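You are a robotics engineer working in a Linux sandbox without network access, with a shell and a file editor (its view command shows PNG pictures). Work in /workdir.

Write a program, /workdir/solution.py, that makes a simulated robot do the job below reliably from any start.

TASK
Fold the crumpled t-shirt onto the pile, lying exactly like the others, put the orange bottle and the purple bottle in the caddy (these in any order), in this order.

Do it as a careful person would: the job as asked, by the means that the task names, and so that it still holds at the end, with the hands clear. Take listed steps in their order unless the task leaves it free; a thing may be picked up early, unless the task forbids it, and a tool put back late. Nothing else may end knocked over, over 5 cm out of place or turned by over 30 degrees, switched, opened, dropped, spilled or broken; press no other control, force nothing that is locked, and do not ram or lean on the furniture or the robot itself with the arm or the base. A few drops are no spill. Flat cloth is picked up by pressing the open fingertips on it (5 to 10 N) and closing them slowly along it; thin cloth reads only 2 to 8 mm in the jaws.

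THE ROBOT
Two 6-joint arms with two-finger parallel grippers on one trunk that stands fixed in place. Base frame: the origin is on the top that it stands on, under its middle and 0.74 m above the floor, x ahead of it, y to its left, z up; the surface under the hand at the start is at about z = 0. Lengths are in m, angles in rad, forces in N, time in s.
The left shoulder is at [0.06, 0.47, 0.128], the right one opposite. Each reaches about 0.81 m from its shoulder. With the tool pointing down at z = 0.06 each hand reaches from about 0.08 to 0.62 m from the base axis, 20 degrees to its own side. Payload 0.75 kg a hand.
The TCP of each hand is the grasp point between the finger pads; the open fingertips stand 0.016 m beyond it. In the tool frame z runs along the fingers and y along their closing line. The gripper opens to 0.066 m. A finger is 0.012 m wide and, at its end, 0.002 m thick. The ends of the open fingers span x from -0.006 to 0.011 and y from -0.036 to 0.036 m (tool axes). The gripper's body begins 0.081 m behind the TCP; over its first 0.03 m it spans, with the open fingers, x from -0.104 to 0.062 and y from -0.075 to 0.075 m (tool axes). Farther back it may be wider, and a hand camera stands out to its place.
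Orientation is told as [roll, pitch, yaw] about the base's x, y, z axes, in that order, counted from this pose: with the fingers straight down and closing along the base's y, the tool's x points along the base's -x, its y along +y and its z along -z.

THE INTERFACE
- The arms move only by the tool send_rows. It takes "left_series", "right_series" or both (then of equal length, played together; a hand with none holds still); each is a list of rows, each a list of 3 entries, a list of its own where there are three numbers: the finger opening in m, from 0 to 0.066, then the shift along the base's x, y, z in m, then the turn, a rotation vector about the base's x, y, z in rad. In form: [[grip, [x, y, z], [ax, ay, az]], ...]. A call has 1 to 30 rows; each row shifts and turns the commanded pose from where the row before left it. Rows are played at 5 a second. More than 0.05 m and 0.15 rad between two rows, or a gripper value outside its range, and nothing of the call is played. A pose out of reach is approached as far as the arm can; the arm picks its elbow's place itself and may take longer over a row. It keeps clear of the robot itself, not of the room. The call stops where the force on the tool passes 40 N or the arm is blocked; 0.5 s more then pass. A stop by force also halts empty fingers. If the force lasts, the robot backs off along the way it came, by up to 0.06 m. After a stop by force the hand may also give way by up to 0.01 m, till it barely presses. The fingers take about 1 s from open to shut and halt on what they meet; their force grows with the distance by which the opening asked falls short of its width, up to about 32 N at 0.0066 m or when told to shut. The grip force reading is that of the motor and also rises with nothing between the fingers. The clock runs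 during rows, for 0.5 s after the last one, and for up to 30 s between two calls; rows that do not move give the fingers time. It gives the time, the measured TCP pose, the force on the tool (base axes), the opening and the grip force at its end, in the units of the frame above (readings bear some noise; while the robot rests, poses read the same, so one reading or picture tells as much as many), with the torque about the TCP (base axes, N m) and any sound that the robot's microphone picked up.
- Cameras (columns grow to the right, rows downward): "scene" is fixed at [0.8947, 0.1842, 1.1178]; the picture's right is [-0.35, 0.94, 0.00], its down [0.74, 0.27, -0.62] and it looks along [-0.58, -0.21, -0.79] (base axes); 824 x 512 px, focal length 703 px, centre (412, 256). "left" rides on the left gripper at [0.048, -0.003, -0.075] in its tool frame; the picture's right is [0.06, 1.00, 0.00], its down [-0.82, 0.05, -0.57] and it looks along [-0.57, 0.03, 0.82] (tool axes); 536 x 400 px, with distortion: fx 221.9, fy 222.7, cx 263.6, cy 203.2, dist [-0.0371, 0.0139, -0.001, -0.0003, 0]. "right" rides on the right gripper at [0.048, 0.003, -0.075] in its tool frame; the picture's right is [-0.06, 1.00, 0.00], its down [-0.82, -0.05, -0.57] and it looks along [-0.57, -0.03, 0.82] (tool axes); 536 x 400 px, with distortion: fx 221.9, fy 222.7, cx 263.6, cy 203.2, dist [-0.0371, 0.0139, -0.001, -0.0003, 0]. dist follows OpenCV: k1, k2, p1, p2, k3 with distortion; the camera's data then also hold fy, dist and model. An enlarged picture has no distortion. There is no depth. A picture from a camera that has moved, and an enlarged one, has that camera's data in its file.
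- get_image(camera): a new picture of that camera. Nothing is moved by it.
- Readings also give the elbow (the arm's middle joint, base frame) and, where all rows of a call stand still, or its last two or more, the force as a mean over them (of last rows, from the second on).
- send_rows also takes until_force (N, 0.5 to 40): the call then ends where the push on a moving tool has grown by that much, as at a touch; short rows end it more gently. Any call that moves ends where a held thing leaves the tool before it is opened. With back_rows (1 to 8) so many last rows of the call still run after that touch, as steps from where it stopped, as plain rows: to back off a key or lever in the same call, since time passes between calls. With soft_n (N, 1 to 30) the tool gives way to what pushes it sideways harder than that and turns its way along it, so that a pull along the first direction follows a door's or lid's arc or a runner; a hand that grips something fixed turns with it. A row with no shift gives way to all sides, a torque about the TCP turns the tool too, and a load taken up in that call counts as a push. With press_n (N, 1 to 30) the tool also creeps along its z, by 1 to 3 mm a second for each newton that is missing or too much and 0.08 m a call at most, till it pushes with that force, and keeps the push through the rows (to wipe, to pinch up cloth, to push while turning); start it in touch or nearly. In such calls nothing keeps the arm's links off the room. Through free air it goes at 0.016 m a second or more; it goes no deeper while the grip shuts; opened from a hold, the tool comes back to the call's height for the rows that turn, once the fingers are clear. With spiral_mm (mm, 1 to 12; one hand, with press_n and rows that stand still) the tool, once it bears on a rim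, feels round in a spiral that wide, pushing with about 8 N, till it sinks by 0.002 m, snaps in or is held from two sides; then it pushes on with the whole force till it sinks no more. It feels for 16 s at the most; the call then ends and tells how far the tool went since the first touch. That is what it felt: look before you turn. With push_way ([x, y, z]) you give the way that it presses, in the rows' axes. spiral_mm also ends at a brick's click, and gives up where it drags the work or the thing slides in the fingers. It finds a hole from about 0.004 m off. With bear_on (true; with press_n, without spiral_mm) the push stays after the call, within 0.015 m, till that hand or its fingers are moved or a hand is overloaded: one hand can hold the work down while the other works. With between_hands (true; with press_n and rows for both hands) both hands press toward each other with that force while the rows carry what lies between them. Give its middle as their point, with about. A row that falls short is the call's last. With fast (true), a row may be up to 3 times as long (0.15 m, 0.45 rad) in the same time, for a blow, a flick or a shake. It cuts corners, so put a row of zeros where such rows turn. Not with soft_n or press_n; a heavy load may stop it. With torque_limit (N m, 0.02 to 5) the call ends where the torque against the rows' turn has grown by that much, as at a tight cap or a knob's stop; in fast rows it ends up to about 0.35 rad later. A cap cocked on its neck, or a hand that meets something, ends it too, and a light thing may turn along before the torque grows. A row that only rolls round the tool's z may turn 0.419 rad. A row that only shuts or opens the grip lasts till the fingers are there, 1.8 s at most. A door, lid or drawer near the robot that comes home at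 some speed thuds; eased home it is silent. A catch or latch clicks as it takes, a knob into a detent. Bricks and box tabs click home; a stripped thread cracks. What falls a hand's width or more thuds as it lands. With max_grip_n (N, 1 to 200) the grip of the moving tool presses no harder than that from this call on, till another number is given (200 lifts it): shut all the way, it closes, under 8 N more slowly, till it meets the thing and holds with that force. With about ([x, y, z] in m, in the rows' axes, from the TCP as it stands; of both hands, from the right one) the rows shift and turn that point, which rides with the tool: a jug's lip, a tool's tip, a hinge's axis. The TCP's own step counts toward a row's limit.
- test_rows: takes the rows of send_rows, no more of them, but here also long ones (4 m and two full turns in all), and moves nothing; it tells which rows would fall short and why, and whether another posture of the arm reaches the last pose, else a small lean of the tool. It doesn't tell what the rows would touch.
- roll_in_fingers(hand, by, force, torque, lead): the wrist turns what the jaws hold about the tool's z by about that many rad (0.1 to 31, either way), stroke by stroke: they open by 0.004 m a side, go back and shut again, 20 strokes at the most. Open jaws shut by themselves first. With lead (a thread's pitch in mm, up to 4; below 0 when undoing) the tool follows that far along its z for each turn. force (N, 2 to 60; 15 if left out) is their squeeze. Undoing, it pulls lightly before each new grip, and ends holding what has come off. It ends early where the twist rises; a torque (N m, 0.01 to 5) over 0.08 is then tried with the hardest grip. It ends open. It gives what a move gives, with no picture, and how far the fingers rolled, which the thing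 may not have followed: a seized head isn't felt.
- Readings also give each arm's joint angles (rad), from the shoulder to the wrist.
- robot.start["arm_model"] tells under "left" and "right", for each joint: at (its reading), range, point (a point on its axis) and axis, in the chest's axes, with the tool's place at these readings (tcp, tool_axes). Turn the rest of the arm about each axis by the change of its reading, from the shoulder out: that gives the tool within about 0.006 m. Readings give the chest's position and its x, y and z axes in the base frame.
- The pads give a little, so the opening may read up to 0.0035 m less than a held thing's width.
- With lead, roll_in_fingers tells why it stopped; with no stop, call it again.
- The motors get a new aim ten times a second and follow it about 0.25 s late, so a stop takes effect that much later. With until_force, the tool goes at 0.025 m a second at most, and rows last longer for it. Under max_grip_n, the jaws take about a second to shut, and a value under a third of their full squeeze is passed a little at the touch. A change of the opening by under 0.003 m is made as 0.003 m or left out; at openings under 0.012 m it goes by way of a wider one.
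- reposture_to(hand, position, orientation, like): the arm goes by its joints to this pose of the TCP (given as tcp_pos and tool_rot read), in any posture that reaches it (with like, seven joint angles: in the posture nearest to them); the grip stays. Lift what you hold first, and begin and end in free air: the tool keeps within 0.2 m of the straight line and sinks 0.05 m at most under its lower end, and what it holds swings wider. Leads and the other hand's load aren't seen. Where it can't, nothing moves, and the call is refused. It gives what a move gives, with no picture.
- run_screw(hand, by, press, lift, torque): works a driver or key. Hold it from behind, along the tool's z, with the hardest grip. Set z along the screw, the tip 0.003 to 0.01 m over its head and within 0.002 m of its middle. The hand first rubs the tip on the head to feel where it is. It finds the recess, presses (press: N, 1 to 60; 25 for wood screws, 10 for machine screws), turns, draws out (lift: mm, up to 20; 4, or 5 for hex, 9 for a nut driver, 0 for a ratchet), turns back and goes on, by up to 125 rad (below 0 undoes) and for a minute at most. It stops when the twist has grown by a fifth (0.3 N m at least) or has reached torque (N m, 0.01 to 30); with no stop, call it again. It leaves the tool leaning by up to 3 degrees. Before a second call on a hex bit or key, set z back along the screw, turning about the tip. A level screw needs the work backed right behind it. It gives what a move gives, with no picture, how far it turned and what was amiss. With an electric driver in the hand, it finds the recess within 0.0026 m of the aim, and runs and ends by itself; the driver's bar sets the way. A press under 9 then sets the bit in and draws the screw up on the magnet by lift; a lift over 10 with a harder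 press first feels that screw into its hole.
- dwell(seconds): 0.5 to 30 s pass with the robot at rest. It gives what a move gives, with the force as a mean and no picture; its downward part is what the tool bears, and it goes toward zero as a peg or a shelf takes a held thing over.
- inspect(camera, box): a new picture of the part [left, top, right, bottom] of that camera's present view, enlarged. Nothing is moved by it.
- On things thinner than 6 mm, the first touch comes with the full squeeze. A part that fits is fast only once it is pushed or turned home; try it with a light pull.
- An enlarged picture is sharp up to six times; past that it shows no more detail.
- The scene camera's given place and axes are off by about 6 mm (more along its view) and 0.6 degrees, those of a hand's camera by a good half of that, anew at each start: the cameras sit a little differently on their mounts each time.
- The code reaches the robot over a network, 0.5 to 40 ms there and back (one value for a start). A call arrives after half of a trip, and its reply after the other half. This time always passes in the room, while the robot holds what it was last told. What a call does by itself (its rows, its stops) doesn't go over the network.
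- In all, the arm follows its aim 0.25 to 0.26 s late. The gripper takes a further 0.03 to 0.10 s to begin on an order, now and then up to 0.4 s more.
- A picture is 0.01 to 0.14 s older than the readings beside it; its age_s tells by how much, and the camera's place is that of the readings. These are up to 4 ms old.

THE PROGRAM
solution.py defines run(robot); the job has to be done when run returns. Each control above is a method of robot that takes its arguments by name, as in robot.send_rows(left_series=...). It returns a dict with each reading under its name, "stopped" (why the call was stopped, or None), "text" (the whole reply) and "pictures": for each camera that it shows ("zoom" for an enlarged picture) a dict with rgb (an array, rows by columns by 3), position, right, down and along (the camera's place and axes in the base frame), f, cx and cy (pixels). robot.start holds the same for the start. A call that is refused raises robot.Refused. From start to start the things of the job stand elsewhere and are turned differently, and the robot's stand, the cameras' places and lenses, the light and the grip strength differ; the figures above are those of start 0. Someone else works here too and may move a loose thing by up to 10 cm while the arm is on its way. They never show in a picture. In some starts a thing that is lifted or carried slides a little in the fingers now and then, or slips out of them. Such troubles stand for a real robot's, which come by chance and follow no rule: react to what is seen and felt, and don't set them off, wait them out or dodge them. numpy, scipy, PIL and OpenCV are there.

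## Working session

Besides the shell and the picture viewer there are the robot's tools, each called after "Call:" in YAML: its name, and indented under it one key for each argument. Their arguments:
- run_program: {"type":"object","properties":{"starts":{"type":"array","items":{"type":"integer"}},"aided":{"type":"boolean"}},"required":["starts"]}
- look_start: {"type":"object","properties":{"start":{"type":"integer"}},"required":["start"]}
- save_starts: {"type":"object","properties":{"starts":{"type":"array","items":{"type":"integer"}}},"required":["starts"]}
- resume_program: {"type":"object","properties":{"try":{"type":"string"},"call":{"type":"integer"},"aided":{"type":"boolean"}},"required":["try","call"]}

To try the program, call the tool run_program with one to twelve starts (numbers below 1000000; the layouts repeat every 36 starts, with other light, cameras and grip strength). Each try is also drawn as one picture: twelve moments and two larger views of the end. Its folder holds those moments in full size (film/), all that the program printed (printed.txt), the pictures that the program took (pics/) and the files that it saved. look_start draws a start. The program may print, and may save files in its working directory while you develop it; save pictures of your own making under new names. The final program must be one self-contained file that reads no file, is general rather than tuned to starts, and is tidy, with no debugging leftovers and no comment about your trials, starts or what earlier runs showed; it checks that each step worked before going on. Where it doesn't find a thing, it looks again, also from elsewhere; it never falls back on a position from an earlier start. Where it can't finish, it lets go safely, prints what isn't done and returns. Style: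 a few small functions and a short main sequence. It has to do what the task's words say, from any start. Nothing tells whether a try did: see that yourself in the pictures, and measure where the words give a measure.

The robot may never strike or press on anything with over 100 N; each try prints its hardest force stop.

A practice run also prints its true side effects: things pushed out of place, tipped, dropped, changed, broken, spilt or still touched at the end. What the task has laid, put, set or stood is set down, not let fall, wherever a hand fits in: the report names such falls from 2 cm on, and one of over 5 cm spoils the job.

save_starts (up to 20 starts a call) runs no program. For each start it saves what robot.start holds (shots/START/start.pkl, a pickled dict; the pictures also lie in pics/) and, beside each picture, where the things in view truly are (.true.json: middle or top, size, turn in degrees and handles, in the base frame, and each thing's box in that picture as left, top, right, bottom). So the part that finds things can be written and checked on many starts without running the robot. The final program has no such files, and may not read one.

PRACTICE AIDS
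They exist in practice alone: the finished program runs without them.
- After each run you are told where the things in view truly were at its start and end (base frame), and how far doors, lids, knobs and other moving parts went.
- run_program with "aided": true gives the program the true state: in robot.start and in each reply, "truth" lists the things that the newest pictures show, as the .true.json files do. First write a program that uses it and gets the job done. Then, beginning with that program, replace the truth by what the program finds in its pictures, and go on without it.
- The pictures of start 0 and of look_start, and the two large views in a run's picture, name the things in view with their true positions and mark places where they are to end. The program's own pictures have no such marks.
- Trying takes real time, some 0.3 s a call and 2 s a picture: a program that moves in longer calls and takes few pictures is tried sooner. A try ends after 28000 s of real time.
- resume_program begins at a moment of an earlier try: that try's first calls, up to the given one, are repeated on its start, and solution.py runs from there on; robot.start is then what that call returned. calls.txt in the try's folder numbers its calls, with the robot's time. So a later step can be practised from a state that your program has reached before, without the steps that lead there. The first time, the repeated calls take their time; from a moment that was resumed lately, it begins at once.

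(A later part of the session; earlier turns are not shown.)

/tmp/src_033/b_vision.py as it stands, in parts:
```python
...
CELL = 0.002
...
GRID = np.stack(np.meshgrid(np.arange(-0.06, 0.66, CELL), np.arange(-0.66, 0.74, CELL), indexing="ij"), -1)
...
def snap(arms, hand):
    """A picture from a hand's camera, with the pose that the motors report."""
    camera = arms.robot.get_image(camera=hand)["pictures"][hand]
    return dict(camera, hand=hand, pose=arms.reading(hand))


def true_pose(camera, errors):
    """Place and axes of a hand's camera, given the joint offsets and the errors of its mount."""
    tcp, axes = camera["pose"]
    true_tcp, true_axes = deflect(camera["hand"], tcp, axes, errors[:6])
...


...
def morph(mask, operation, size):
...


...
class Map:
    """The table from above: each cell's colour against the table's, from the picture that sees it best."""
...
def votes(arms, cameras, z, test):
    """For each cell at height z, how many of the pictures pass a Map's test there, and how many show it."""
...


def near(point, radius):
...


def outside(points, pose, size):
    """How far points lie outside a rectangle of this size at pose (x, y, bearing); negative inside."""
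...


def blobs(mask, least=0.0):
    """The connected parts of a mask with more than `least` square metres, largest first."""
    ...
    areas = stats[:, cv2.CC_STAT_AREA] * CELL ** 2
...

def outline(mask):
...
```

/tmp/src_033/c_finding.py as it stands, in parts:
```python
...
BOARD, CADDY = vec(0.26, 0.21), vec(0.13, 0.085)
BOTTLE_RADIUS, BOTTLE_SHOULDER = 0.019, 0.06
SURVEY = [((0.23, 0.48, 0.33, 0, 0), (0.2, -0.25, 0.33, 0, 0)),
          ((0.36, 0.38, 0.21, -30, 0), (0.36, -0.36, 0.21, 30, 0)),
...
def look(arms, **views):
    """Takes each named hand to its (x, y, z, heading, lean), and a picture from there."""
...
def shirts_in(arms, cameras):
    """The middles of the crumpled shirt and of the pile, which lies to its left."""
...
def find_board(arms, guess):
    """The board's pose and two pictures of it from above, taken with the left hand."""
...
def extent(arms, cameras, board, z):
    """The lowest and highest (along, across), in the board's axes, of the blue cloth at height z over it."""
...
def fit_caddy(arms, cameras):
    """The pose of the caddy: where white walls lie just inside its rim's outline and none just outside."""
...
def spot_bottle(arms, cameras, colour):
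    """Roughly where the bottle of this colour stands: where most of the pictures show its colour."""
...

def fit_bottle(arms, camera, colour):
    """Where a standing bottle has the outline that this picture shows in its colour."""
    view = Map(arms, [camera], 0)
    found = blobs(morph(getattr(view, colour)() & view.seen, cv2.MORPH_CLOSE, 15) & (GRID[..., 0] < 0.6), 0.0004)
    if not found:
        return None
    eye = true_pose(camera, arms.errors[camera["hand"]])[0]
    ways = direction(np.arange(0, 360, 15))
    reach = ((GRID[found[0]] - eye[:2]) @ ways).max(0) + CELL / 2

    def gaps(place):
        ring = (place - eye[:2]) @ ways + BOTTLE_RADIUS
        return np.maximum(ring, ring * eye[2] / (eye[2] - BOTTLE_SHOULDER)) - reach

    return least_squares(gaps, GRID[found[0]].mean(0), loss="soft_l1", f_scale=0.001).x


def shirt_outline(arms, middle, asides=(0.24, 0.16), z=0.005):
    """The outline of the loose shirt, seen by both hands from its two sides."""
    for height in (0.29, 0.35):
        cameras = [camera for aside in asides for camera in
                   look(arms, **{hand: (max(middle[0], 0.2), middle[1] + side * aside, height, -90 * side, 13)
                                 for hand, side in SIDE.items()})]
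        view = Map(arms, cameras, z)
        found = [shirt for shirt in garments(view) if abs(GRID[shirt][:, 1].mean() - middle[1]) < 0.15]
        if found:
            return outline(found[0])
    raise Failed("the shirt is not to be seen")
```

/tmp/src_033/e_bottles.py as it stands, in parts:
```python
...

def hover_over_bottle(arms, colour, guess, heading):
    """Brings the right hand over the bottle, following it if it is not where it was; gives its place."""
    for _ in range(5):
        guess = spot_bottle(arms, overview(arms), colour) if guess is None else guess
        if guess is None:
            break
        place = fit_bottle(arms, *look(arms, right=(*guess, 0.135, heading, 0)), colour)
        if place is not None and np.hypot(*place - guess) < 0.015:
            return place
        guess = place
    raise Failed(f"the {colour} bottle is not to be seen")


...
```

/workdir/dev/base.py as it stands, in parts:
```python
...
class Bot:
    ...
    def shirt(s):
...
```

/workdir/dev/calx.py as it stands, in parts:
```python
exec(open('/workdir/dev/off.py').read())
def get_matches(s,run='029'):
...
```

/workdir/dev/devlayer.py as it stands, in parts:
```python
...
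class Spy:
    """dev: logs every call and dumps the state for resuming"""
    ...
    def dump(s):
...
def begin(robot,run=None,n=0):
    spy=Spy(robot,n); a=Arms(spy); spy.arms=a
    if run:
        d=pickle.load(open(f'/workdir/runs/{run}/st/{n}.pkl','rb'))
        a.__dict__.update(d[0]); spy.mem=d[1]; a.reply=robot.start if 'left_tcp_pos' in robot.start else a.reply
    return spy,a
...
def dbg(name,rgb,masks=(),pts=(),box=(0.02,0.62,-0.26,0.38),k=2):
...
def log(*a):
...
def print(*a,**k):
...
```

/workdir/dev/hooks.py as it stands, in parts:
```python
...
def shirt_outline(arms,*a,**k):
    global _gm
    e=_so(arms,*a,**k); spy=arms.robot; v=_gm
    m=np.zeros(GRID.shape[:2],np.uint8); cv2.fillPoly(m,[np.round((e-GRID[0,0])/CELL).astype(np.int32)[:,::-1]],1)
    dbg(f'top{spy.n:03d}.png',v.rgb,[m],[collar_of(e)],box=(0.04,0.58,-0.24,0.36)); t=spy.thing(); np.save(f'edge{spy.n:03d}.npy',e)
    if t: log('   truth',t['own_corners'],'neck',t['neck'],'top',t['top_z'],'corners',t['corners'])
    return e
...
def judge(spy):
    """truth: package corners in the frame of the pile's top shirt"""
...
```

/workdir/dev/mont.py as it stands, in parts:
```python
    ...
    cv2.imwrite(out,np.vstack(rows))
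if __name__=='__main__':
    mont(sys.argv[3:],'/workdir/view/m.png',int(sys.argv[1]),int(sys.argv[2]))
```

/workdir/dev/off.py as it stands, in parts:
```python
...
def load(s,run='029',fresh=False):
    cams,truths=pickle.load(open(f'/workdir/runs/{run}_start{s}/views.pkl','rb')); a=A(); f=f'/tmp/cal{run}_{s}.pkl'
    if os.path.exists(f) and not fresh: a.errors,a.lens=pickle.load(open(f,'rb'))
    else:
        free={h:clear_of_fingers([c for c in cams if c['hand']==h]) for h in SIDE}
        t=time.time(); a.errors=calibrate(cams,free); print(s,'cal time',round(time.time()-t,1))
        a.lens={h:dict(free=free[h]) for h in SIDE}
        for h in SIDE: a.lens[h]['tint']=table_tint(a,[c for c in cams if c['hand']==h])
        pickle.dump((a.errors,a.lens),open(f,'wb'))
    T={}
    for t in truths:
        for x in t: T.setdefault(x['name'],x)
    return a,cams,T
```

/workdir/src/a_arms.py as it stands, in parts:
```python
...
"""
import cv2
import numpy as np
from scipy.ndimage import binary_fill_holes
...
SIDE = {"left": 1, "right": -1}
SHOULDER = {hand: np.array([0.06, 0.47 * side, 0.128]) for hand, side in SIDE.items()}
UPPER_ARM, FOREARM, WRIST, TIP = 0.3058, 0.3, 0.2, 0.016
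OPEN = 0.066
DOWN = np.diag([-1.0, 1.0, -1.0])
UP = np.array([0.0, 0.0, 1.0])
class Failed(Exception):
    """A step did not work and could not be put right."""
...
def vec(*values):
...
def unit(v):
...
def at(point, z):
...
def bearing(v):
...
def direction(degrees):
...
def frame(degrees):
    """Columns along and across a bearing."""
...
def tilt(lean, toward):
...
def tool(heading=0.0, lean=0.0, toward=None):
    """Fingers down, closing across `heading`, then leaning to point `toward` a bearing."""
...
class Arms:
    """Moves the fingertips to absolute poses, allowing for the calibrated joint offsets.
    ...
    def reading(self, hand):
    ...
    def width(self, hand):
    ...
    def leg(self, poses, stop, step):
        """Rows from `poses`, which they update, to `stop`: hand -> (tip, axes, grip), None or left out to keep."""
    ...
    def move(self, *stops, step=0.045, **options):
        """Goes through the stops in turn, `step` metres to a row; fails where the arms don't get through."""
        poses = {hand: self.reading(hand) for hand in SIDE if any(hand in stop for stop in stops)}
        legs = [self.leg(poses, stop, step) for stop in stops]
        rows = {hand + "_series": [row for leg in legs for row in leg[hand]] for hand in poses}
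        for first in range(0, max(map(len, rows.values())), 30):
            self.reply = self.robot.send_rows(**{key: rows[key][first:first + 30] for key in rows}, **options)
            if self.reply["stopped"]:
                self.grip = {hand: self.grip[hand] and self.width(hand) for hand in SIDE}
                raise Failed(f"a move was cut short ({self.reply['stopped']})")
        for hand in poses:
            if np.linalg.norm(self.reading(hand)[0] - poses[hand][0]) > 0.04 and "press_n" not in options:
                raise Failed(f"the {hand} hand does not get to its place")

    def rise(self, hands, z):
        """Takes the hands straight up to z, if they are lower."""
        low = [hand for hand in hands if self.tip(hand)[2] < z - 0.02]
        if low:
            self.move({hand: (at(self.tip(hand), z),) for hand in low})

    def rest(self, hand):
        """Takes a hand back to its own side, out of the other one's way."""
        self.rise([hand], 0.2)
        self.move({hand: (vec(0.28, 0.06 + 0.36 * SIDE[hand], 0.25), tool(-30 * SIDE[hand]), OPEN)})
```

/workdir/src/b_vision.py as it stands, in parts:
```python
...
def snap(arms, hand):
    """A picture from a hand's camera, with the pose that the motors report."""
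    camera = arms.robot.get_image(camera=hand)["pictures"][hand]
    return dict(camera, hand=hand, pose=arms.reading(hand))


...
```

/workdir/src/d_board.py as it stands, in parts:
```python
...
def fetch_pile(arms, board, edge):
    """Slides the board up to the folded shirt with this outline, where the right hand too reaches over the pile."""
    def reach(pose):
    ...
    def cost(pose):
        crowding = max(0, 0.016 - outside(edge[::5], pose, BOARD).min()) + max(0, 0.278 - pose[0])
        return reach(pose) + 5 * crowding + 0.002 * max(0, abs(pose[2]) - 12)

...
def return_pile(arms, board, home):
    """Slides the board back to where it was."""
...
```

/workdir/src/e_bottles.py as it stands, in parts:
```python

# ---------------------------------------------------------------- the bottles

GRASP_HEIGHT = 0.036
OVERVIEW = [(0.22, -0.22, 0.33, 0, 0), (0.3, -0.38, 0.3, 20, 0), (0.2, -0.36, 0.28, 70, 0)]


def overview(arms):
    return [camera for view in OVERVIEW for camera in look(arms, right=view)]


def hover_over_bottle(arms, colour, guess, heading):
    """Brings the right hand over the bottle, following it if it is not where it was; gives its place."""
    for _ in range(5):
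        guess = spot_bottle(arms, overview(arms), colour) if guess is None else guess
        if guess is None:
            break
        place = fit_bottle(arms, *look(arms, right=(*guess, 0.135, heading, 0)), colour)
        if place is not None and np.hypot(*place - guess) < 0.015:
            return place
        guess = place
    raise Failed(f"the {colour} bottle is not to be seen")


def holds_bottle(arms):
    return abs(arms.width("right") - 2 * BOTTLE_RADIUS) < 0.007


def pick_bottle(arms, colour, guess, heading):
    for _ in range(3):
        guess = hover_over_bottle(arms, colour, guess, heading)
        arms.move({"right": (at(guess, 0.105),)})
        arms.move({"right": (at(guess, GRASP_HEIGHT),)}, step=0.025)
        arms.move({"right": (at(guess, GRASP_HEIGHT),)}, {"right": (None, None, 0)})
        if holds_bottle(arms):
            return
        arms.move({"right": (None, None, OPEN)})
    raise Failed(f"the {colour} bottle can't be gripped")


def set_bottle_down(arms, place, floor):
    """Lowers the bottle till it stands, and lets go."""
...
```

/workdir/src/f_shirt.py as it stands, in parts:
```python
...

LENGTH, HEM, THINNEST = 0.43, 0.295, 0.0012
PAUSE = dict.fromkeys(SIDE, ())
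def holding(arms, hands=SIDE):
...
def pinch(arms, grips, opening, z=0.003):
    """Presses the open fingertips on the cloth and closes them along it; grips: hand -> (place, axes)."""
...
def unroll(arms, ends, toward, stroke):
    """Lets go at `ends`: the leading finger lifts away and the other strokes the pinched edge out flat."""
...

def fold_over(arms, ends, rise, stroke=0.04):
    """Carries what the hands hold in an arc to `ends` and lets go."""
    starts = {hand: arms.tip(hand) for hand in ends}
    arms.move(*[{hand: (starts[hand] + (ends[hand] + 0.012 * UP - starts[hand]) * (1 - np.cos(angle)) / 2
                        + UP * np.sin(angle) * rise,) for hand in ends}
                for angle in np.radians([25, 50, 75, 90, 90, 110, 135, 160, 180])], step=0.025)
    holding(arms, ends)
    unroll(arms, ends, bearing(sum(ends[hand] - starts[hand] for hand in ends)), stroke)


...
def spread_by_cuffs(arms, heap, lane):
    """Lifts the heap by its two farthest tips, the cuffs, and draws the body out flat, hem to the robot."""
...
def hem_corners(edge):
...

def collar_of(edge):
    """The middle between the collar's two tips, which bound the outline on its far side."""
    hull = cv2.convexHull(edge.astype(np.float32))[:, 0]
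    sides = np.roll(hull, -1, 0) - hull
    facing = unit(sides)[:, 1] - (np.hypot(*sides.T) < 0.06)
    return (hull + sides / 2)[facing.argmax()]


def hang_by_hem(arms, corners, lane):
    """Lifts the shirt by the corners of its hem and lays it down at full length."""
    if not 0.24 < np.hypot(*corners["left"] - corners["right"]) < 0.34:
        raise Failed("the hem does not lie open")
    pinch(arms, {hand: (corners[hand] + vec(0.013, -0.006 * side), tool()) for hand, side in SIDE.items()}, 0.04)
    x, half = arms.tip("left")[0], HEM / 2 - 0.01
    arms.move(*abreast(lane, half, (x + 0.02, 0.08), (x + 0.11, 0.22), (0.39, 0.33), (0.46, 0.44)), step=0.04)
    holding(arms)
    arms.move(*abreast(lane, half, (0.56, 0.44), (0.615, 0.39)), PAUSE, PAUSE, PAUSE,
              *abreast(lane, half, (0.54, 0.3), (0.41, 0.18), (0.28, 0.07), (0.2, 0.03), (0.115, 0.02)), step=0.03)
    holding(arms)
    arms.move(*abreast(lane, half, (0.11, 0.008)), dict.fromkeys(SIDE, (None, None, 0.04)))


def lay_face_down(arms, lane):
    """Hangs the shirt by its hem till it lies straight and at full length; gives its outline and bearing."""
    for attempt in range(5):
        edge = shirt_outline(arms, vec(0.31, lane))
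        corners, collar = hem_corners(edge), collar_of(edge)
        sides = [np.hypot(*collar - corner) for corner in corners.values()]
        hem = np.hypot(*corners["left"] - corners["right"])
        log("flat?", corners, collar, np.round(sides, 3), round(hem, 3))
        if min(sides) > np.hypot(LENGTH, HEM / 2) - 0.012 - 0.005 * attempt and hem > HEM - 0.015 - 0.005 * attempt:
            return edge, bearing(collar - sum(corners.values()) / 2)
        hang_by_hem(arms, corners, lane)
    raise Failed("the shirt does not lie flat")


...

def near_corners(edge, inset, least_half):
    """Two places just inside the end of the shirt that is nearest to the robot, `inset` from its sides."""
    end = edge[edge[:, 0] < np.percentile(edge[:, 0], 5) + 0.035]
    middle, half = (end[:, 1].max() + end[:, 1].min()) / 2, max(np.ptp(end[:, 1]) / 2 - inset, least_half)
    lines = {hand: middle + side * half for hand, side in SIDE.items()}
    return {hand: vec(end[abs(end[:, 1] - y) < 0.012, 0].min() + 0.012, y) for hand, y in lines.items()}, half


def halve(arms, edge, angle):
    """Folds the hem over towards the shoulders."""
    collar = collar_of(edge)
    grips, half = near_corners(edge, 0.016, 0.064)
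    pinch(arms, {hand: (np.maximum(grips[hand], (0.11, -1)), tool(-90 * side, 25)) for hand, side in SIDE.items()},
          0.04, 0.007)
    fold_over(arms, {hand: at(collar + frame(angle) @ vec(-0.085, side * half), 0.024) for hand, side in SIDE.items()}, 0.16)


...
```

View /workdir/view/m.png

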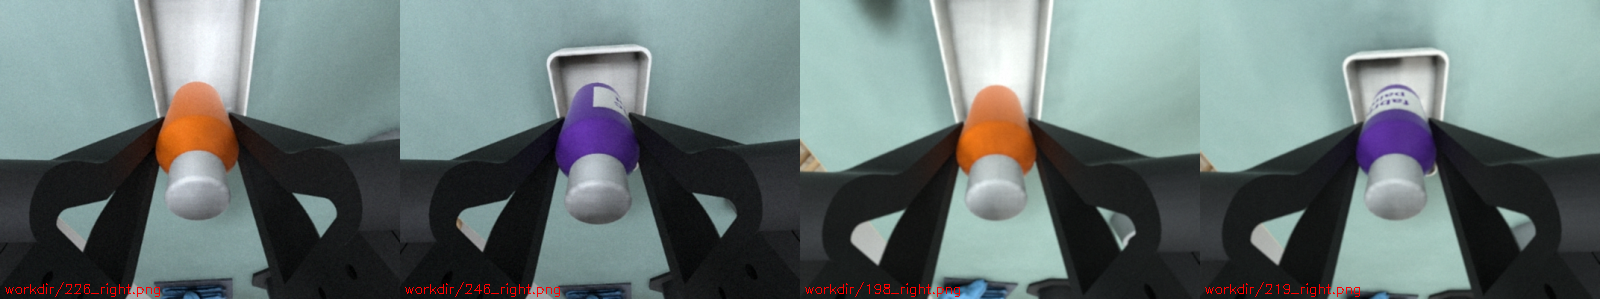

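```bash
cd /workdir && python3 - <<'E'
def sub(f,a,b):
    s=open(f).read(); assert s.count(a)==1,(f,a,s.count(a)); open(f,'w').write(s.replace(a,b))
def cut(f,a,b,new):
    s=open(f).read(); i=s.index(a); j=s.index(b,i) if b else len(s); open(f,'w').write(s[:i]+new+s[j:])
sub('src/a_arms.py','poses[hand][0]) > 0.04 and','poses[hand][0]) > 0.06 and')
sub('src/a_arms.py','import cv2\n','from contextlib import suppress\n\nimport cv2\n')
sub('src/a_arms.py','OPEN = 0.066\n','OPEN, EMPTY = 0.066, 0.0012\n')
open('src/a_arms.py','a').write('''
    def let_go(self):
        """Lowers whatever is held till it rests, opens the hands and takes them up."""
        held = {hand: (np.minimum(self.tip(hand), (0.43, 1, 0.03)),)
                for hand in SIDE if self.grip[hand] == 0 and self.width(hand) > EMPTY}
        with suppress(Failed):
            self.move(held, step=0.02, until_force=15)
        with suppress(Failed):
            self.move(dict.fromkeys(SIDE, (None, None, OPEN)))
            self.rise(SIDE, 0.17)
''')
sub('src/a_arms.py','for first in range(0, max(map(len, rows.values())), 30):','for first in range(0, max(map(len, rows.values()), default=0), 30):')
sub('src/a_arms.py','legs = [self.leg(poses, stop, step) for stop in stops]','legs = [self.leg(poses, stop, step) for stop in stops if poses]')
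cut('src/a_arms.py','        low = [hand','\n    def rest','''        self.move({hand: (at(self.tip(hand), z),) for hand in hands if self.tip(hand)[2] < z - 0.02})
''')

f='src/c_finding.py'
cut(f,'def fit_bottle(','def shirt_outline(','''def painted_part(pose):
    """Points round both ends of a bottle's coloured body; pose is (x, y), or (x, y, bearing) if it lies."""
    body = np.array([at(BOTTLE_RADIUS * way, z) for way in WAYS for z in (-BOTTLE_BODY / 2, BOTTLE_BODY / 2)])
    return at(pose, BOTTLE_BODY / 2) + body if len(pose) == 2 else at(pose, BOTTLE_RADIUS) + body @ tilt(90, pose[2]).T


def fit_bottle(arms, cameras, colour, starts):
    """The pose, of the kinds in `starts`, in which a bottle has the coloured outline that the pictures show."""
    eyes, reaches = [], []
    for camera in cameras:
        view = Map(arms, [camera], 0)
        found = blobs(morph(getattr(view, colour)() & view.seen, cv2.MORPH_CLOSE, 15) & (GRID[..., 0] < 0.6), 0.0004)
        if not found:
            return None
        middle = GRID[found[0]].mean(0)
        eyes.append(true_pose(camera, arms.errors[camera["hand"]])[0])
        reaches.append((GRID[found[0]] @ WAYS.T).max(0) + CELL / 2)

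    def gaps(pose):
        points = painted_part(pose)
        shadows = [eye[:2] + (points - eye)[:, :2] * eye[2] / (eye[2] - points[:, 2:]) for eye in eyes]
        return np.ravel([(shadow @ WAYS.T).max(0) for shadow in shadows]) - np.ravel(reaches)

    fits = [least_squares(gaps, [*middle, *start], loss="soft_l1", f_scale=0.001, x_scale="jac") for start in starts]
    return min(fits, key=lambda fit: fit.cost).x


def cap_bearing(arms, cameras, pose):
    """Which way a lying bottle's white cap points."""
    white, _ = votes(arms, cameras, 0.025, Map.white)
    return max(pose[2], pose[2] + 180, key=lambda way: white[near(pose[:2] + 0.05 * direction(way), 0.008)].sum())


def bare_table(arms, cameras):
    """How far each cell is from anything that is not bare table top."""
    table, _ = votes(arms, cameras, 0, Map.table)
    return cv2.distanceTransform(morph(table > 0, cv2.MORPH_CLOSE, 7).astype(np.uint8), cv2.DIST_L2, 5) * CELL


def table_end(room):
    """The x at which the table top ends in front of the robot."""
    return np.median(((room > 0.012) * GRID[..., 0]).max(0)[abs(GRID[0, :, 1] - 0.04) < 0.15]) + 0.012


''')
sub(f,'BOTTLE_RADIUS, BOTTLE_SHOULDER = 0.019, 0.06\n','BOTTLE_RADIUS, BOTTLE_BODY = 0.019, 0.06\nSTANDING, LYING = [()], [(0,), (45,), (90,), (135,)]\nWAYS = direction(np.arange(0, 360, 15)).T\n')

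f='src/d_board.py'
sub(f,'''        return reach(pose) + 5 * crowding''','''        crowding += max(0, 0.15 - np.hypot(*pose[:2] + frame(pose[2]) @ vec(-0.12, 0.08) - SHOULDER["left"][:2]))
        return reach(pose) + 5 * crowding''')

open('src/e_bottles.py','w').write('''

# ---------------------------------------------------------------- the bottles

COLOURS = ("orange", "purple")
OVERVIEW = [(0.22, -0.22, 0.33, 0, 0), (0.3, -0.38, 0.3, 20, 0), (0.2, -0.36, 0.28, 70, 0), (0.28, 0.0, 0.31, 0, 0)]
CLEARING = vec(0.32, -0.02, -30)


def overview(arms):
    return [camera for view in OVERVIEW for camera in look(arms, right=view)]


def rim(caddy):
    return GRID[abs(outside(GRID, caddy, CADDY)) < CELL / 2]


def wrist_heading(line):
    """Of the two headings along a line, the one that suits the right wrist."""
    return (line + 55) % 180 - 55


def clear_heading(place, others):
    """The heading at which the open fingers stay farthest from the other things."""
    def clearance(heading):
        fingers = place[:2] + np.outer([-0.045, 0.045], direction(heading + 90))
        return min(0.07, np.linalg.norm(fingers[:, None] - others, axis=2).min()) - abs(heading - 25) / 5000
    return max(range(-50, 110, 10), key=clearance)


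def find_caddy(arms, guess):
    """The caddy's pose, from two pictures taken over it."""
    for _ in range(4):
        cameras = overview(arms) if guess is None else [
            camera for heading in (5, 75)
            for camera in look(arms, right=(*guess[:2] - 0.045 * direction(heading), 0.22, heading, 0))]
        pose = fit_caddy(arms, cameras)
        if pose is not None and guess is not None and np.hypot(*pose[:2] - guess[:2]) < 0.04:
            return pose
        guess = pose
    raise Failed("the caddy is not to be seen")


def find_bottle(arms, colour, guess, heading):
    """The bottle's pose, (x, y) or (x, y, bearing of its cap), seen from behind and then from right above it."""
    for _ in range(6):
        guess = spot_bottle(arms, overview(arms), colour) if guess is None else guess[:2]
        if guess is None:
            break
        cameras = (look(arms, right=(*guess - 0.06 * direction(heading), 0.16, heading, 0))
                   + look(arms, right=(*guess, 0.135, heading, 0)))
        pose = fit_bottle(arms, cameras, colour, STANDING + LYING)
        log("bottle", colour, guess, pose)
        if pose is not None and np.hypot(*pose[:2] - guess) < 0.018:
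            if len(pose) == 3:
                return vec(*pose[:2], cap_bearing(arms, cameras, pose))
            return fit_bottle(arms, cameras[1:], colour, STANDING)
        guess = pose
    raise Failed(f"the {colour} bottle is not to be seen")


def grip_bottle(arms, tip, axes):
    """Comes along the fingers' direction, and shuts them with their tips at `tip`."""
    arms.move({"right": (tip - 0.085 * axes[:, 2], axes, OPEN)})
    arms.move({"right": (tip,)}, step=0.025)
    arms.move({"right": (tip,)}, {"right": (None, None, 0)})
    if abs(arms.width("right") - 2 * BOTTLE_RADIUS) > 0.007:
        raise Failed("the bottle is not in the fingers")


def set_bottle_down(arms, tip):
    """Lowers the bottle till it rests, with the fingertips at about `tip`, and lets go."""
    arms.move({"right": (tip + 0.006 * UP,)}, step=0.02)
    arms.move({"right": (tip,)}, *[{"right": ()}] * 3, step=0.006, press_n=3, push_way=[0, 0, -1])
    arms.move({"right": (None, None, 0.056)})
    arms.move({"right": (arms.tip("right") - 0.11 * arms.aim["right"][:, 2],)}, step=0.03)


def way_round(start, goal, other):
    """Points 2 cm apart from start to goal that keep clear of the other bottle."""
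    away = np.linspace(start[:2], goal[:2], 400) - other[:2]
    way = other[:2] + unit(away) * np.maximum(np.linalg.norm(away, axis=1, keepdims=True), 0.057)
    gone = np.linalg.norm(np.diff(way, axis=0), axis=1).cumsum()
    return np.vstack([way[np.searchsorted(gone, np.arange(0.02, gone[-1], 0.02))], goal[:2]])


def carry_bottle(arms, pose, headings, goal, other, caddy):
    """Picks the bottle up and takes it, no higher than need be, over `goal`; gives the fingertips' place to set it down."""
    def hold(place):
        return at(place, (0.036 if len(pose) == 2 else 0.007) + 0.006 * (outside(place[:2], caddy, CADDY) < 0))

    grip_bottle(arms, hold(pose), tool(headings[0]))
    way = way_round(pose, goal, other)
    height = hold(goal)[2] + (0.06 if outside(way, caddy, CADDY).min() < 0.06 else 0.025)
    arms.move({"right": (at(pose, height),)}, *[{"right": (at(place, height), tool(heading))} for place, heading
                                                in zip(way, np.linspace(*headings, len(way) + 1)[1:])], step=0.03)
    arms.move({"right": (at(goal, height),)}, {"right": ()})
    return hold(goal)


def stand_up(arms, pose):
    """Grips a lying bottle slantwise from its cap's side and turns it upright."""
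    middle = pose[:2] + 0.012 * direction(pose[2])
    lying = tool(wrist_heading(pose[2]), 40, pose[2] + 180)
    upright = tilt(90, pose[2]) @ lying
    grip_bottle(arms, at(middle, BOTTLE_RADIUS) + 0.009 * lying[:, 2], lying)
    arms.move({"right": (at(middle, 0.045),)}, {"right": (at(middle, 0.07), upright)}, step=0.025)
    set_bottle_down(arms, at(middle, 0.042) + 0.009 * upright[:, 2])


def parking_spot(room, place, other, caddy, limit):
    """A free place near the bottle's own, to the right of y = limit."""
    clear = np.minimum(room, np.minimum(outside(GRID, caddy, CADDY), np.linalg.norm(GRID - other[:2], axis=2) - 0.03))
    merit = np.minimum(clear, 0.07) - 0.05 * np.linalg.norm(GRID - place[:2], axis=2)
    merit[(GRID[..., 1] > limit - 0.02) | (GRID[..., 0] < 0.24)] = -1
    return GRID[np.unravel_index(merit.argmax(), merit.shape)]


def caddy_is_below(arms, caddy):
    """Whether the right hand sees the caddy, and no table, where the caddy should be."""
    view = Map(arms, [snap(arms, "right")], 0.04)
    inside = (outside(GRID, caddy, CADDY) < -0.004) & view.seen
    log("below", (view.table() & inside).sum(), (view.white() & inside).sum())
    return (view.table() & inside).sum() < 0.25 * (view.white() & inside).sum()


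def park_bottle(arms, scene, colour, limit):
    """Stands a bottle aside, to the right of y = limit, if it is in the way of the shirt."""
    other, = (pose for name, pose in scene.bottles.items() if name != colour)
    obstacles = np.vstack([rim(scene.caddy), other[:2]])
    for _ in range(6):
        heading = clear_heading(scene.bottles[colour], obstacles)
        pose = scene.bottles[colour] = find_bottle(arms, colour, scene.bottles[colour], heading)
        if pose[1] < limit:
            return
        spot = parking_spot(scene.room, pose, other, scene.caddy, limit)
        headings = (heading, clear_heading(spot, obstacles)) if len(pose) == 2 else (wrist_heading(pose[2]), 0)
        with arms.trying():
            set_bottle_down(arms, carry_bottle(arms, pose, headings, spot, other, scene.caddy))
        scene.bottles[colour] = arms.tip("right")[:2]
    raise Failed(f"the {colour} bottle can't be stood aside")


def stow_bottle(arms, scene, colour):
    """Stands a bottle in the end of the caddy that is farther from the other bottle."""
    other, = (pose for name, pose in scene.bottles.items() if name != colour)
    for _ in range(9):
        caddy = scene.caddy = find_caddy(arms, scene.caddy)
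        along = wrist_heading(caddy[2])
        slot = caddy[:2] - 0.029 * direction(along) * np.sign((other[:2] - caddy[:2]) @ direction(along))
        guess = scene.bottles[colour]
        heading = along if outside(guess[:2], caddy, CADDY) < 0 else clear_heading(guess, np.vstack([rim(caddy), other[:2]]))
        pose = scene.bottles[colour] = find_bottle(arms, colour, guess, heading)
        if len(pose) == 2 and np.hypot(*pose - slot) < 0.025 and (pose - slot) @ unit(caddy[:2] - slot) < 0.012:
            return
        with arms.trying():
            if len(pose) == 2:
                tip = carry_bottle(arms, pose, (heading, along), slot, other, caddy)
                if not caddy_is_below(arms, caddy):
                    tip = at(CLEARING, 0.036)
                    arms.move({"right": (at(arms.tip("right"), 0.145),)}, {"right": (at(tip, 0.145),)})
                set_bottle_down(arms, tip)
            elif np.hypot(*pose[:2] - CLEARING[:2]) > 0.04 or abs(direction(pose[2] - CLEARING[2])[1]) > 0.4:
                set_bottle_down(arms, carry_bottle(arms, pose, (wrist_heading(pose[2]), CLEARING[2]), CLEARING, other, caddy))
            else:
                stand_up(arms, pose)
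        scene.bottles[colour] = arms.tip("right")[:2]
    raise Failed(f"the {colour} bottle does not get into the caddy")
''')
open('src/a_arms.py','a').write('''
    @contextmanager
    def trying(self):
        """For a step that is checked and tried again afterwards: lets go if it fails."""
        try:
            yield
        except Failed as trouble:
            print(f"Looking again: {trouble}")
            self.let_go()
''')
sub('src/a_arms.py','from contextlib import suppress\n','from contextlib import contextmanager, suppress\n')

f='src/f_shirt.py'
s=open(f).read().replace('THINNEST = 0.43, 0.295, 0.0012','WIDTH = 0.43, 0.295, 0.184').replace('THINNEST','EMPTY'); open(f,'w').write(s)
cut(f,'def collar_of(','def hang_by_hem(','''def collar_of(edge, brink):
    """The middle between the collar's two tips, which bound the outline unless they hang over the table's end."""
    over = edge[edge[:, 0] > brink + 0.004, 1]
    if len(over) and np.ptp(over) > 0.15:
        return vec(np.percentile(edge[:, 0], 5) + LENGTH, (over.min() + over.max()) / 2)
    hull = cv2.convexHull(edge.astype(np.float32))[:, 0]
    sides = np.roll(hull, -1, 0) - hull
    facing = unit(sides)[:, 1] - (np.hypot(*sides.T) < 0.06)
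    return (hull + sides / 2)[facing.argmax()]


''')
cut(f,'def lay_face_down(','def near_corners(','''def lay_face_down(arms, lane, brink):
    """Hangs the shirt by its hem till it lies straight and at full length; gives its outline."""
    for attempt in range(6):
        edge = shirt_outline(arms, vec(0.31, lane))
        corners, collar = hem_corners(edge), collar_of(edge, brink)
        side = min(np.hypot(*collar - corner) for corner in corners.values())
        hem = np.hypot(*corners["left"] - corners["right"])
        log("flat?", corners, collar, np.round(side, 3), round(hem, 3))
        if max(np.hypot(LENGTH, HEM / 2) - side, HEM - hem) < 0.01 + 0.005 * attempt and edge[:, 0].min() < 0.12:
            return edge
        with arms.trying():
            hang_by_hem(arms, corners, lane)
    raise Failed("the shirt does not lie flat")


def fold_in(arms, edge, collar, axes, level, slack, inset, spare, rise, z):
    """Folds in the sides that are too wide at this level below the collar; tells whether there were any."""
    along, across = ((edge - collar) @ axes).T
    level = max(-level, np.percentile(along, 3) + 0.035)
    out = {hand: (side * across[abs(along - level) < 0.008]).max() - inset for hand, side in SIDE.items()}
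    wide = [hand for hand in SIDE if out[hand] + inset > WIDTH / 2 + slack]
    log("fold", collar, bearing(axes[:, 0]), level, out, wide)
    if wide:
        with arms.trying():
            pinch(arms, {hand: (collar + axes @ vec(level, SIDE[hand] * out[hand]), tool(bearing(axes[:, 0])))
                         for hand in wide}, 0.036)
            for layer, hand in enumerate(wide):
                end = collar + axes @ vec(level, SIDE[hand] * (WIDTH + spare - out[hand]))
                fold_over(arms, {hand: at(end, z + 0.004 * layer)}, rise)
                arms.move({hand: (vec(0.3, collar[1] + SIDE[hand] * 0.23, 0.18),)})
    return bool(wide)


def fold_sides(arms, edge, lane, brink):
    """Folds the sleeves in, then the corners of the hem if they did not follow; gives the strip's outline and axes."""
    foot = sum(hem_corners(edge).values()) / 2
    sleeves = dict(level=0.125, inset=0.012, spare=0.028, rise=0.09, z=0.021)
    hem = dict(level=LENGTH, inset=0.006, spare=0.012, rise=0.05, z=0.013)
    for part, slack in ((sleeves, 0.04), (sleeves, 0.04), (hem, 0.011), (hem, 0.02)):
        collar = collar_of(edge, brink)
        axes = frame(bearing(collar - foot))
        if fold_in(arms, edge, collar, axes, slack=slack, **part):
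            edge = shirt_outline(arms, vec(0.31, lane))
    if np.ptp(edge @ axes[:, 1]) > WIDTH + 0.06:
        raise Failed("the sides do not stay folded in")
    return edge, axes


''')
cut(f,'def halve(',None,'''def halve(arms, edge, collar, axes):
    """Folds the hem over towards the shoulders; gives the outline of the folded shirt."""
    for _ in range(3):
        corners, half = near_corners(edge, 0.016, 0.064)
        grips = {hand: np.maximum(corner, (0.11, -1)) for hand, corner in corners.items()}
        with arms.trying():
            pinch(arms, {hand: (grips[hand], tool(-90 * side, 25)) for hand, side in SIDE.items()}, 0.04, 0.007)
            fold_over(arms, {hand: at(collar + axes @ vec(corners[hand][0] - grips[hand][0] - 0.088, side * half), 0.024)
                             for hand, side in SIDE.items()}, 0.16)
        edge = shirt_outline(arms, vec(0.36, collar[1]), z=0.012)
        if collar[0] - edge[:, 0].min() < LENGTH / 2 + 0.05:
            return edge
    raise Failed("the shirt does not stay folded in half")


def lay_on_pile(arms, edge, length, pile, top):
    """Lifts the folded shirt by the corners of its fold and lays it on the pile, collar first and face up."""
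    grips, half = near_corners(edge, 0.02, 0.064)
    pinch(arms, {hand: (grips[hand], tool(-90 * side, 24)) for hand, side in SIDE.items()}, 0.045, 0.009)
    arms.move(*[{hand: (at(grips[hand] + vec(ahead, 0), z),) for hand in SIDE}
                for ahead, z in ((0.015, 0.07), (0.06, 0.17), (0.1, 0.25), (0.1, top + 0.28))], step=0.03)
    holding(arms)

    def stop(along, up):
        return {hand: (at(pile[:2] + frame(pile[2]) @ vec(along, side * half), top + up), tool(pile[2] - 90 * side, 24))
                for hand, side in SIDE.items()}

    end = length / 2 - 0.035
    arms.move(stop(-0.122, 0.265), PAUSE, PAUSE, step=0.03)
    holding(arms)
    arms.move(stop(-0.122, 0.23), *[stop(end - back, up) for back, up in ((0.18, 0.205), (0.125, 0.15), (0.065, 0.095))],
              step=0.025)
    arms.move(stop(end - 0.022, 0.048), stop(end, 0.028), step=0.02)
    unroll(arms, {hand: place for hand, (place, _) in stop(end, 0.028).items()}, pile[2], 0.03)
''')
sub(f,'def fold_over(arms, ends, rise, stroke=0.04):','def fold_over(arms, ends, rise):')
sub(f,'for hand in ends)), stroke)','for hand in ends)), 0.04)')
open('src/g_job.py','w').write('''

# ---------------------------------------------------------------- the job

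PILE_TOP = 0.05


class Scene:
    """Where the things are; `lane` is the y of the line along which the shirt is folded."""

    def __init__(self, arms):
        cameras = survey(arms)
        self.heap, self.pile = shirts_in(arms, cameras)
        self.room = bare_table(arms, cameras)
        self.brink = table_end(self.room)
        self.caddy = fit_caddy(arms, cameras)
        if self.caddy is None:
            self.caddy = find_caddy(arms, None)
        self.bottles = {colour: spot_bottle(arms, cameras, colour) for colour in COLOURS}
        for colour in COLOURS:
            if self.bottles[colour] is None:
                self.bottles[colour] = find_bottle(arms, colour, None, 0)
        x, y = rim(self.caddy).T
        self.lane = max(0.03, (y + np.where(x < 0.32, 0.175, 0.21)).max())


def fold_shirt(arms, scene):
    """Folds the crumpled shirt on the table; gives its outline and its length."""
    for colour in sorted(COLOURS, key=lambda colour: scene.bottles[colour][1]):
        if scene.bottles[colour][1] > scene.lane - 0.33:
            park_bottle(arms, scene, colour, scene.lane - 0.33)
    spread_by_cuffs(arms, scene.heap, max(scene.lane, rim(scene.caddy)[:, 1].max() + 0.22))
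    edge = lay_face_down(arms, scene.lane, scene.brink)
    edge, axes = fold_sides(arms, edge, scene.lane, scene.brink)
    collar = collar_of(edge, scene.brink)
    edge = halve(arms, edge, collar, axes)
    return edge, collar[0] - np.percentile(edge[:, 0], 10)


def shirt_onto_pile(arms, scene):
    """Folds the shirt and lays it on the pile, which is slid within reach of both hands for that, and back."""
    edge, length = fold_shirt(arms, scene)
    arms.rest("right")
    home, _ = find_board(arms, vec(*scene.pile, 0))
    board, cameras = fetch_pile(arms, home, edge)
    box = extent(arms, cameras, board, 0.04)
    log("> lay", length, board, box.ravel())
    with arms.trying():
        lay_on_pile(arms, edge, length, board + (*frame(board[2]) @ box.mean(0), 0), PILE_TOP)
    arms.rest("right")
    board, cameras = find_board(arms, board)
    laid(arms, cameras, board)
    return_pile(arms, board, home)


def do(arms, what, step, *arguments):
    """Runs one part of the job; where it can't be finished, lets go and says so."""
    try:
        return step(arms, *arguments)
    except (Failed, arms.robot.Refused) as trouble:
        print(f"Not done: {what}: {trouble}")
        arms.let_go()


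def run(robot):
    arms = Arms(robot)
    scene = do(arms, "finding the things, and so the whole job", Scene)
    if scene:
        do(arms, "folding the shirt onto the pile", shirt_onto_pile, scene)
        do(arms, "taking the left hand away", Arms.rest, "left")
        for colour in sorted(COLOURS, key=lambda colour: np.hypot(*scene.bottles[colour][:2] - scene.caddy[:2])):
            do(arms, f"putting the {colour} bottle in the caddy", stow_bottle, scene, colour)
        do(arms, "taking the right hand away", Arms.rest, "right")
''')
s=open('dev/hooks.py').read().replace('[collar_of(e)]','[collar_of(e,spy.mem["scene"].brink if "scene" in spy.mem else 1)]')
s+='''
def laid(arms,cams,board):
    spy=arms.robot; log('> laid',extent(arms,cams,board,0.07).ravel()); judge(spy); pickle.dump((cams,board),open('laid.pkl','wb'))
    dbg(f'top{spy.n:03d}.png',Map(arms,cams,0.07).rgb,box=(board[0]-0.18,board[0]+0.18,board[1]-0.2,board[1]+0.2),k=3)
_sv=survey
def survey(arms):
    cams=_sv(arms); pickle.dump((cams,[arms.robot.truth]+[arms.robot.start.get('truth')]),open('views.pkl','wb')); return cams
_si=Scene.__init__
def _init(self,arms):
    _si(self,arms); import types; arms.robot.mem['scene']=types.SimpleNamespace(); arms.robot.mem['scene'].__dict__.update(self.__dict__); del arms.robot.mem['scene'].room
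    log('>',{k:v for k,v in self.__dict__.items() if k!='room'})
Scene.__init__=_init
'''
open('dev/hooks.py','w').write(s)
open('dev/full.py','w').write('''_run=run; _ai=Arms.__init__
def _ainit(self,robot): _ai(self,robot); robot.arms=self
Arms.__init__=_ainit
def run(robot): _run(Spy(robot))
''')
E
cat > /tmp/t.py <<'E'
exec(open('/workdir/dev/off.py').read())
import json
def shots(run,s):
    d=f'/workdir/runs/{run}_start{s}/'; calls=[l.split() for l in open(d+'calls.txt')]; imgs=[int(c[0]) for c in calls if c[-1]=='get_image']
    files=sorted(glob.glob(d+'pics/*_right.png')+glob.glob(d+'pics/*_left.png'))[-len(imgs):]
    def get(n):
        st,mem=pickle.load(open(d+f'st/{n}.pkl','rb')); a=Arms.__new__(Arms); a.__dict__.update(st)
        f=files[imgs.index(n)]; cam=json.load(open(f[:-3]+'json')); cam={k:np.array(v) if isinstance(v,list) else v for k,v in cam.items()}; h='left' if 'left' in f else 'right'
        cam.update(rgb=cv2.imread(f)[...,::-1].copy(),hand=h,pose=a.reading(h)); return a,cam,mem
    return d,imgs,get
if __name__=='__main__':
  for s in (0,1,11,14,25,56):
    d,imgs,get=shots('034',s); cams,_=pickle.load(open(d+'views.pkl','rb')); a,_,_=get(imgs[20]); print(s,'brink',table_end(bare_table(a,cams)))
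    for l in open(d+'log.txt'):
        n=int(l[1:l.index(']')])+1 if l[0]=='[' else 0
        if 'run.stow_bottle' in l and n in imgs:
            a,cam,mem=get(n); view=Map(a,[cam],0.04); o=[]
            for dx in ((0,0,0),(0.015,0,0),(0,0.015,0),(0,-0.015,0),(0.05,0,0)):
                inside=(outside(GRID,mem['caddy']+dx,CADDY)<-0.004)&view.seen; o.append((int((view.table()&inside).sum()),int((view.white()&inside).sum())))
            print('  ',o)
E
python3 /tmp/t.py; head -9 /tmp/t.py > dev/off2.py
```

```text
0 brink 0.5620000000000005
   [(0, 1248), (205, 1069), (0, 1248), (0, 1231), (958, 560)]
   [(0, 896), (124, 819), (28, 982), (195, 770), (526, 375)]
1 brink 0.5620000000000005
   [(0, 1359), (309, 1100), (0, 1355), (0, 1341), (1133, 585)]
   [(1, 1089), (215, 930), (37, 1099), (154, 963), (668, 420)]
11 brink 0.5620000000000005
   [(0, 1378), (184, 1235), (0, 1379), (0, 1359), (985, 712)]
   [(0, 840), (108, 770), (0, 909), (176, 773), (647, 415)]
14 brink 0.5120000000000005
   [(0, 1206), (224, 1042), (0, 1198), (1, 1208), (929, 584)]
   [(0, 788), (125, 726), (12, 833), (173, 684), (432, 361)]
25 brink 0.46200000000000047
56 brink 0.5580000000000005
   [(0, 1482), (220, 1301), (86, 1398), (86, 1406), (812, 671)]
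   [(3, 966), (149, 906), (100, 949), (217, 833), (361, 512)]
```

```bash
cd /workdir && python3 - <<'E'
def sub(f,a,b):
    s=open(f).read(); assert s.count(a)==1,(f,a,s.count(a)); open(f,'w').write(s.replace(a,b))
f='src/e_bottles.py'
sub(f,'< 0.25 * (view.white()','< 0.08 * (view.white()')
sub(f,'''        if len(pose) == 2 and np.hypot(*pose - slot) < 0.025 and (pose - slot) @ unit(caddy[:2] - slot) < 0.012:
''','''        leaves_room = abs((pose[:2] - caddy[:2]) @ direction(along)) > 0.018 or outside(other[:2], caddy, CADDY) < 0
        if len(pose) == 2 and outside(pose, caddy, CADDY) < -0.012 and leaves_room:
''')
sub('src/a_arms.py','''        held = {hand: (np.minimum(self.tip(hand), (0.43, 1, 0.03)),)
                for hand in SIDE if self.grip[hand] == 0 and self.width(hand) > EMPTY}
        with suppress(Failed):
            self.move(held, step=0.02, until_force=15)
''','''        self.reply = self.robot.dwell(seconds=1)
        with suppress(Failed):
            self.move({hand: (np.minimum(self.tip(hand), (1, 1, 0.03)),) for hand in SIDE
                       if self.grip[hand] == 0 and self.width(hand) > EMPTY}, step=0.02, until_force=10)
''')
E
./mk2.sh dev/hooks.py dev/full.py; python3 -m pyflakes solution.py 2>/dev/null | head; python3 - <<'E'
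import sys; sys.argv=['x']
exec(open('/workdir/dev/off2.py').read())
os.chdir('/tmp')
d,imgs,get=shots('034',1); L=[int(l[1:l.index(']')])+1 for l in open(d+'log.txt') if 'hover_over' in l]
for n in L:
    a,cam,mem=get(n); t=time.time(); print(n,[fit_bottle(a,[cam],c,STANDING) for c in COLOURS],fit_bottle(a,[cam],'orange',STANDING+LYING),round(time.time()-t,2))
print(way_round(vec(0.45,-0.3),vec(0.25,-0.2),vec(0.35,-0.255)))
E
```

```text
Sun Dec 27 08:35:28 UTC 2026Traceback (most recent call last):
  File "<stdin>", line 4, in <module>
TypeError: cannot unpack non-iterable NoneType object
```

```bash
cd /workdir && head -10 /tmp/t.py > dev/off2.py; tail -1 dev/off2.py; python3 - <<'E'
exec(open('/workdir/dev/off2.py').read())
os.chdir('/tmp')
d,imgs,get=shots('034',1); L=[int(l[1:l.index(']')])+1 for l in open(d+'log.txt') if 'hover_over' in l]
for n in L:
    a,cam,mem=get(n); t=time.time(); print(n,[fit_bottle(a,[cam],c,STANDING) for c in COLOURS],fit_bottle(a,[cam],'orange',STANDING+LYING),round(time.time()-t,2))
print(way_round(vec(0.45,-0.3),vec(0.25,-0.2),vec(0.35,-0.255)).T)
E
```

```text
    return d,imgs,get
26 [array([ 0.444, -0.203]), None] [ 0.444 -0.203] 0.16
158 [array([ 0.493, -0.322]), None] [ 0.493 -0.322] 0.16
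171 [array([ 0.289, -0.241]), None] [ 0.289 -0.241] 0.14
177 [None, array([ 0.389, -0.341])] None 0.11
190 [array([ 0.289, -0.239]), array([ 0.292, -0.298])] [ 0.289 -0.239] 0.15
[[ 0.432  0.414  0.405  0.407  0.402  0.394  0.379  0.359  0.338  0.318  0.303  0.286  0.268  0.25 ]
 [-0.291 -0.282 -0.27  -0.251 -0.232 -0.219 -0.206 -0.199 -0.199 -0.208 -0.223 -0.218 -0.209 -0.2  ]]
```

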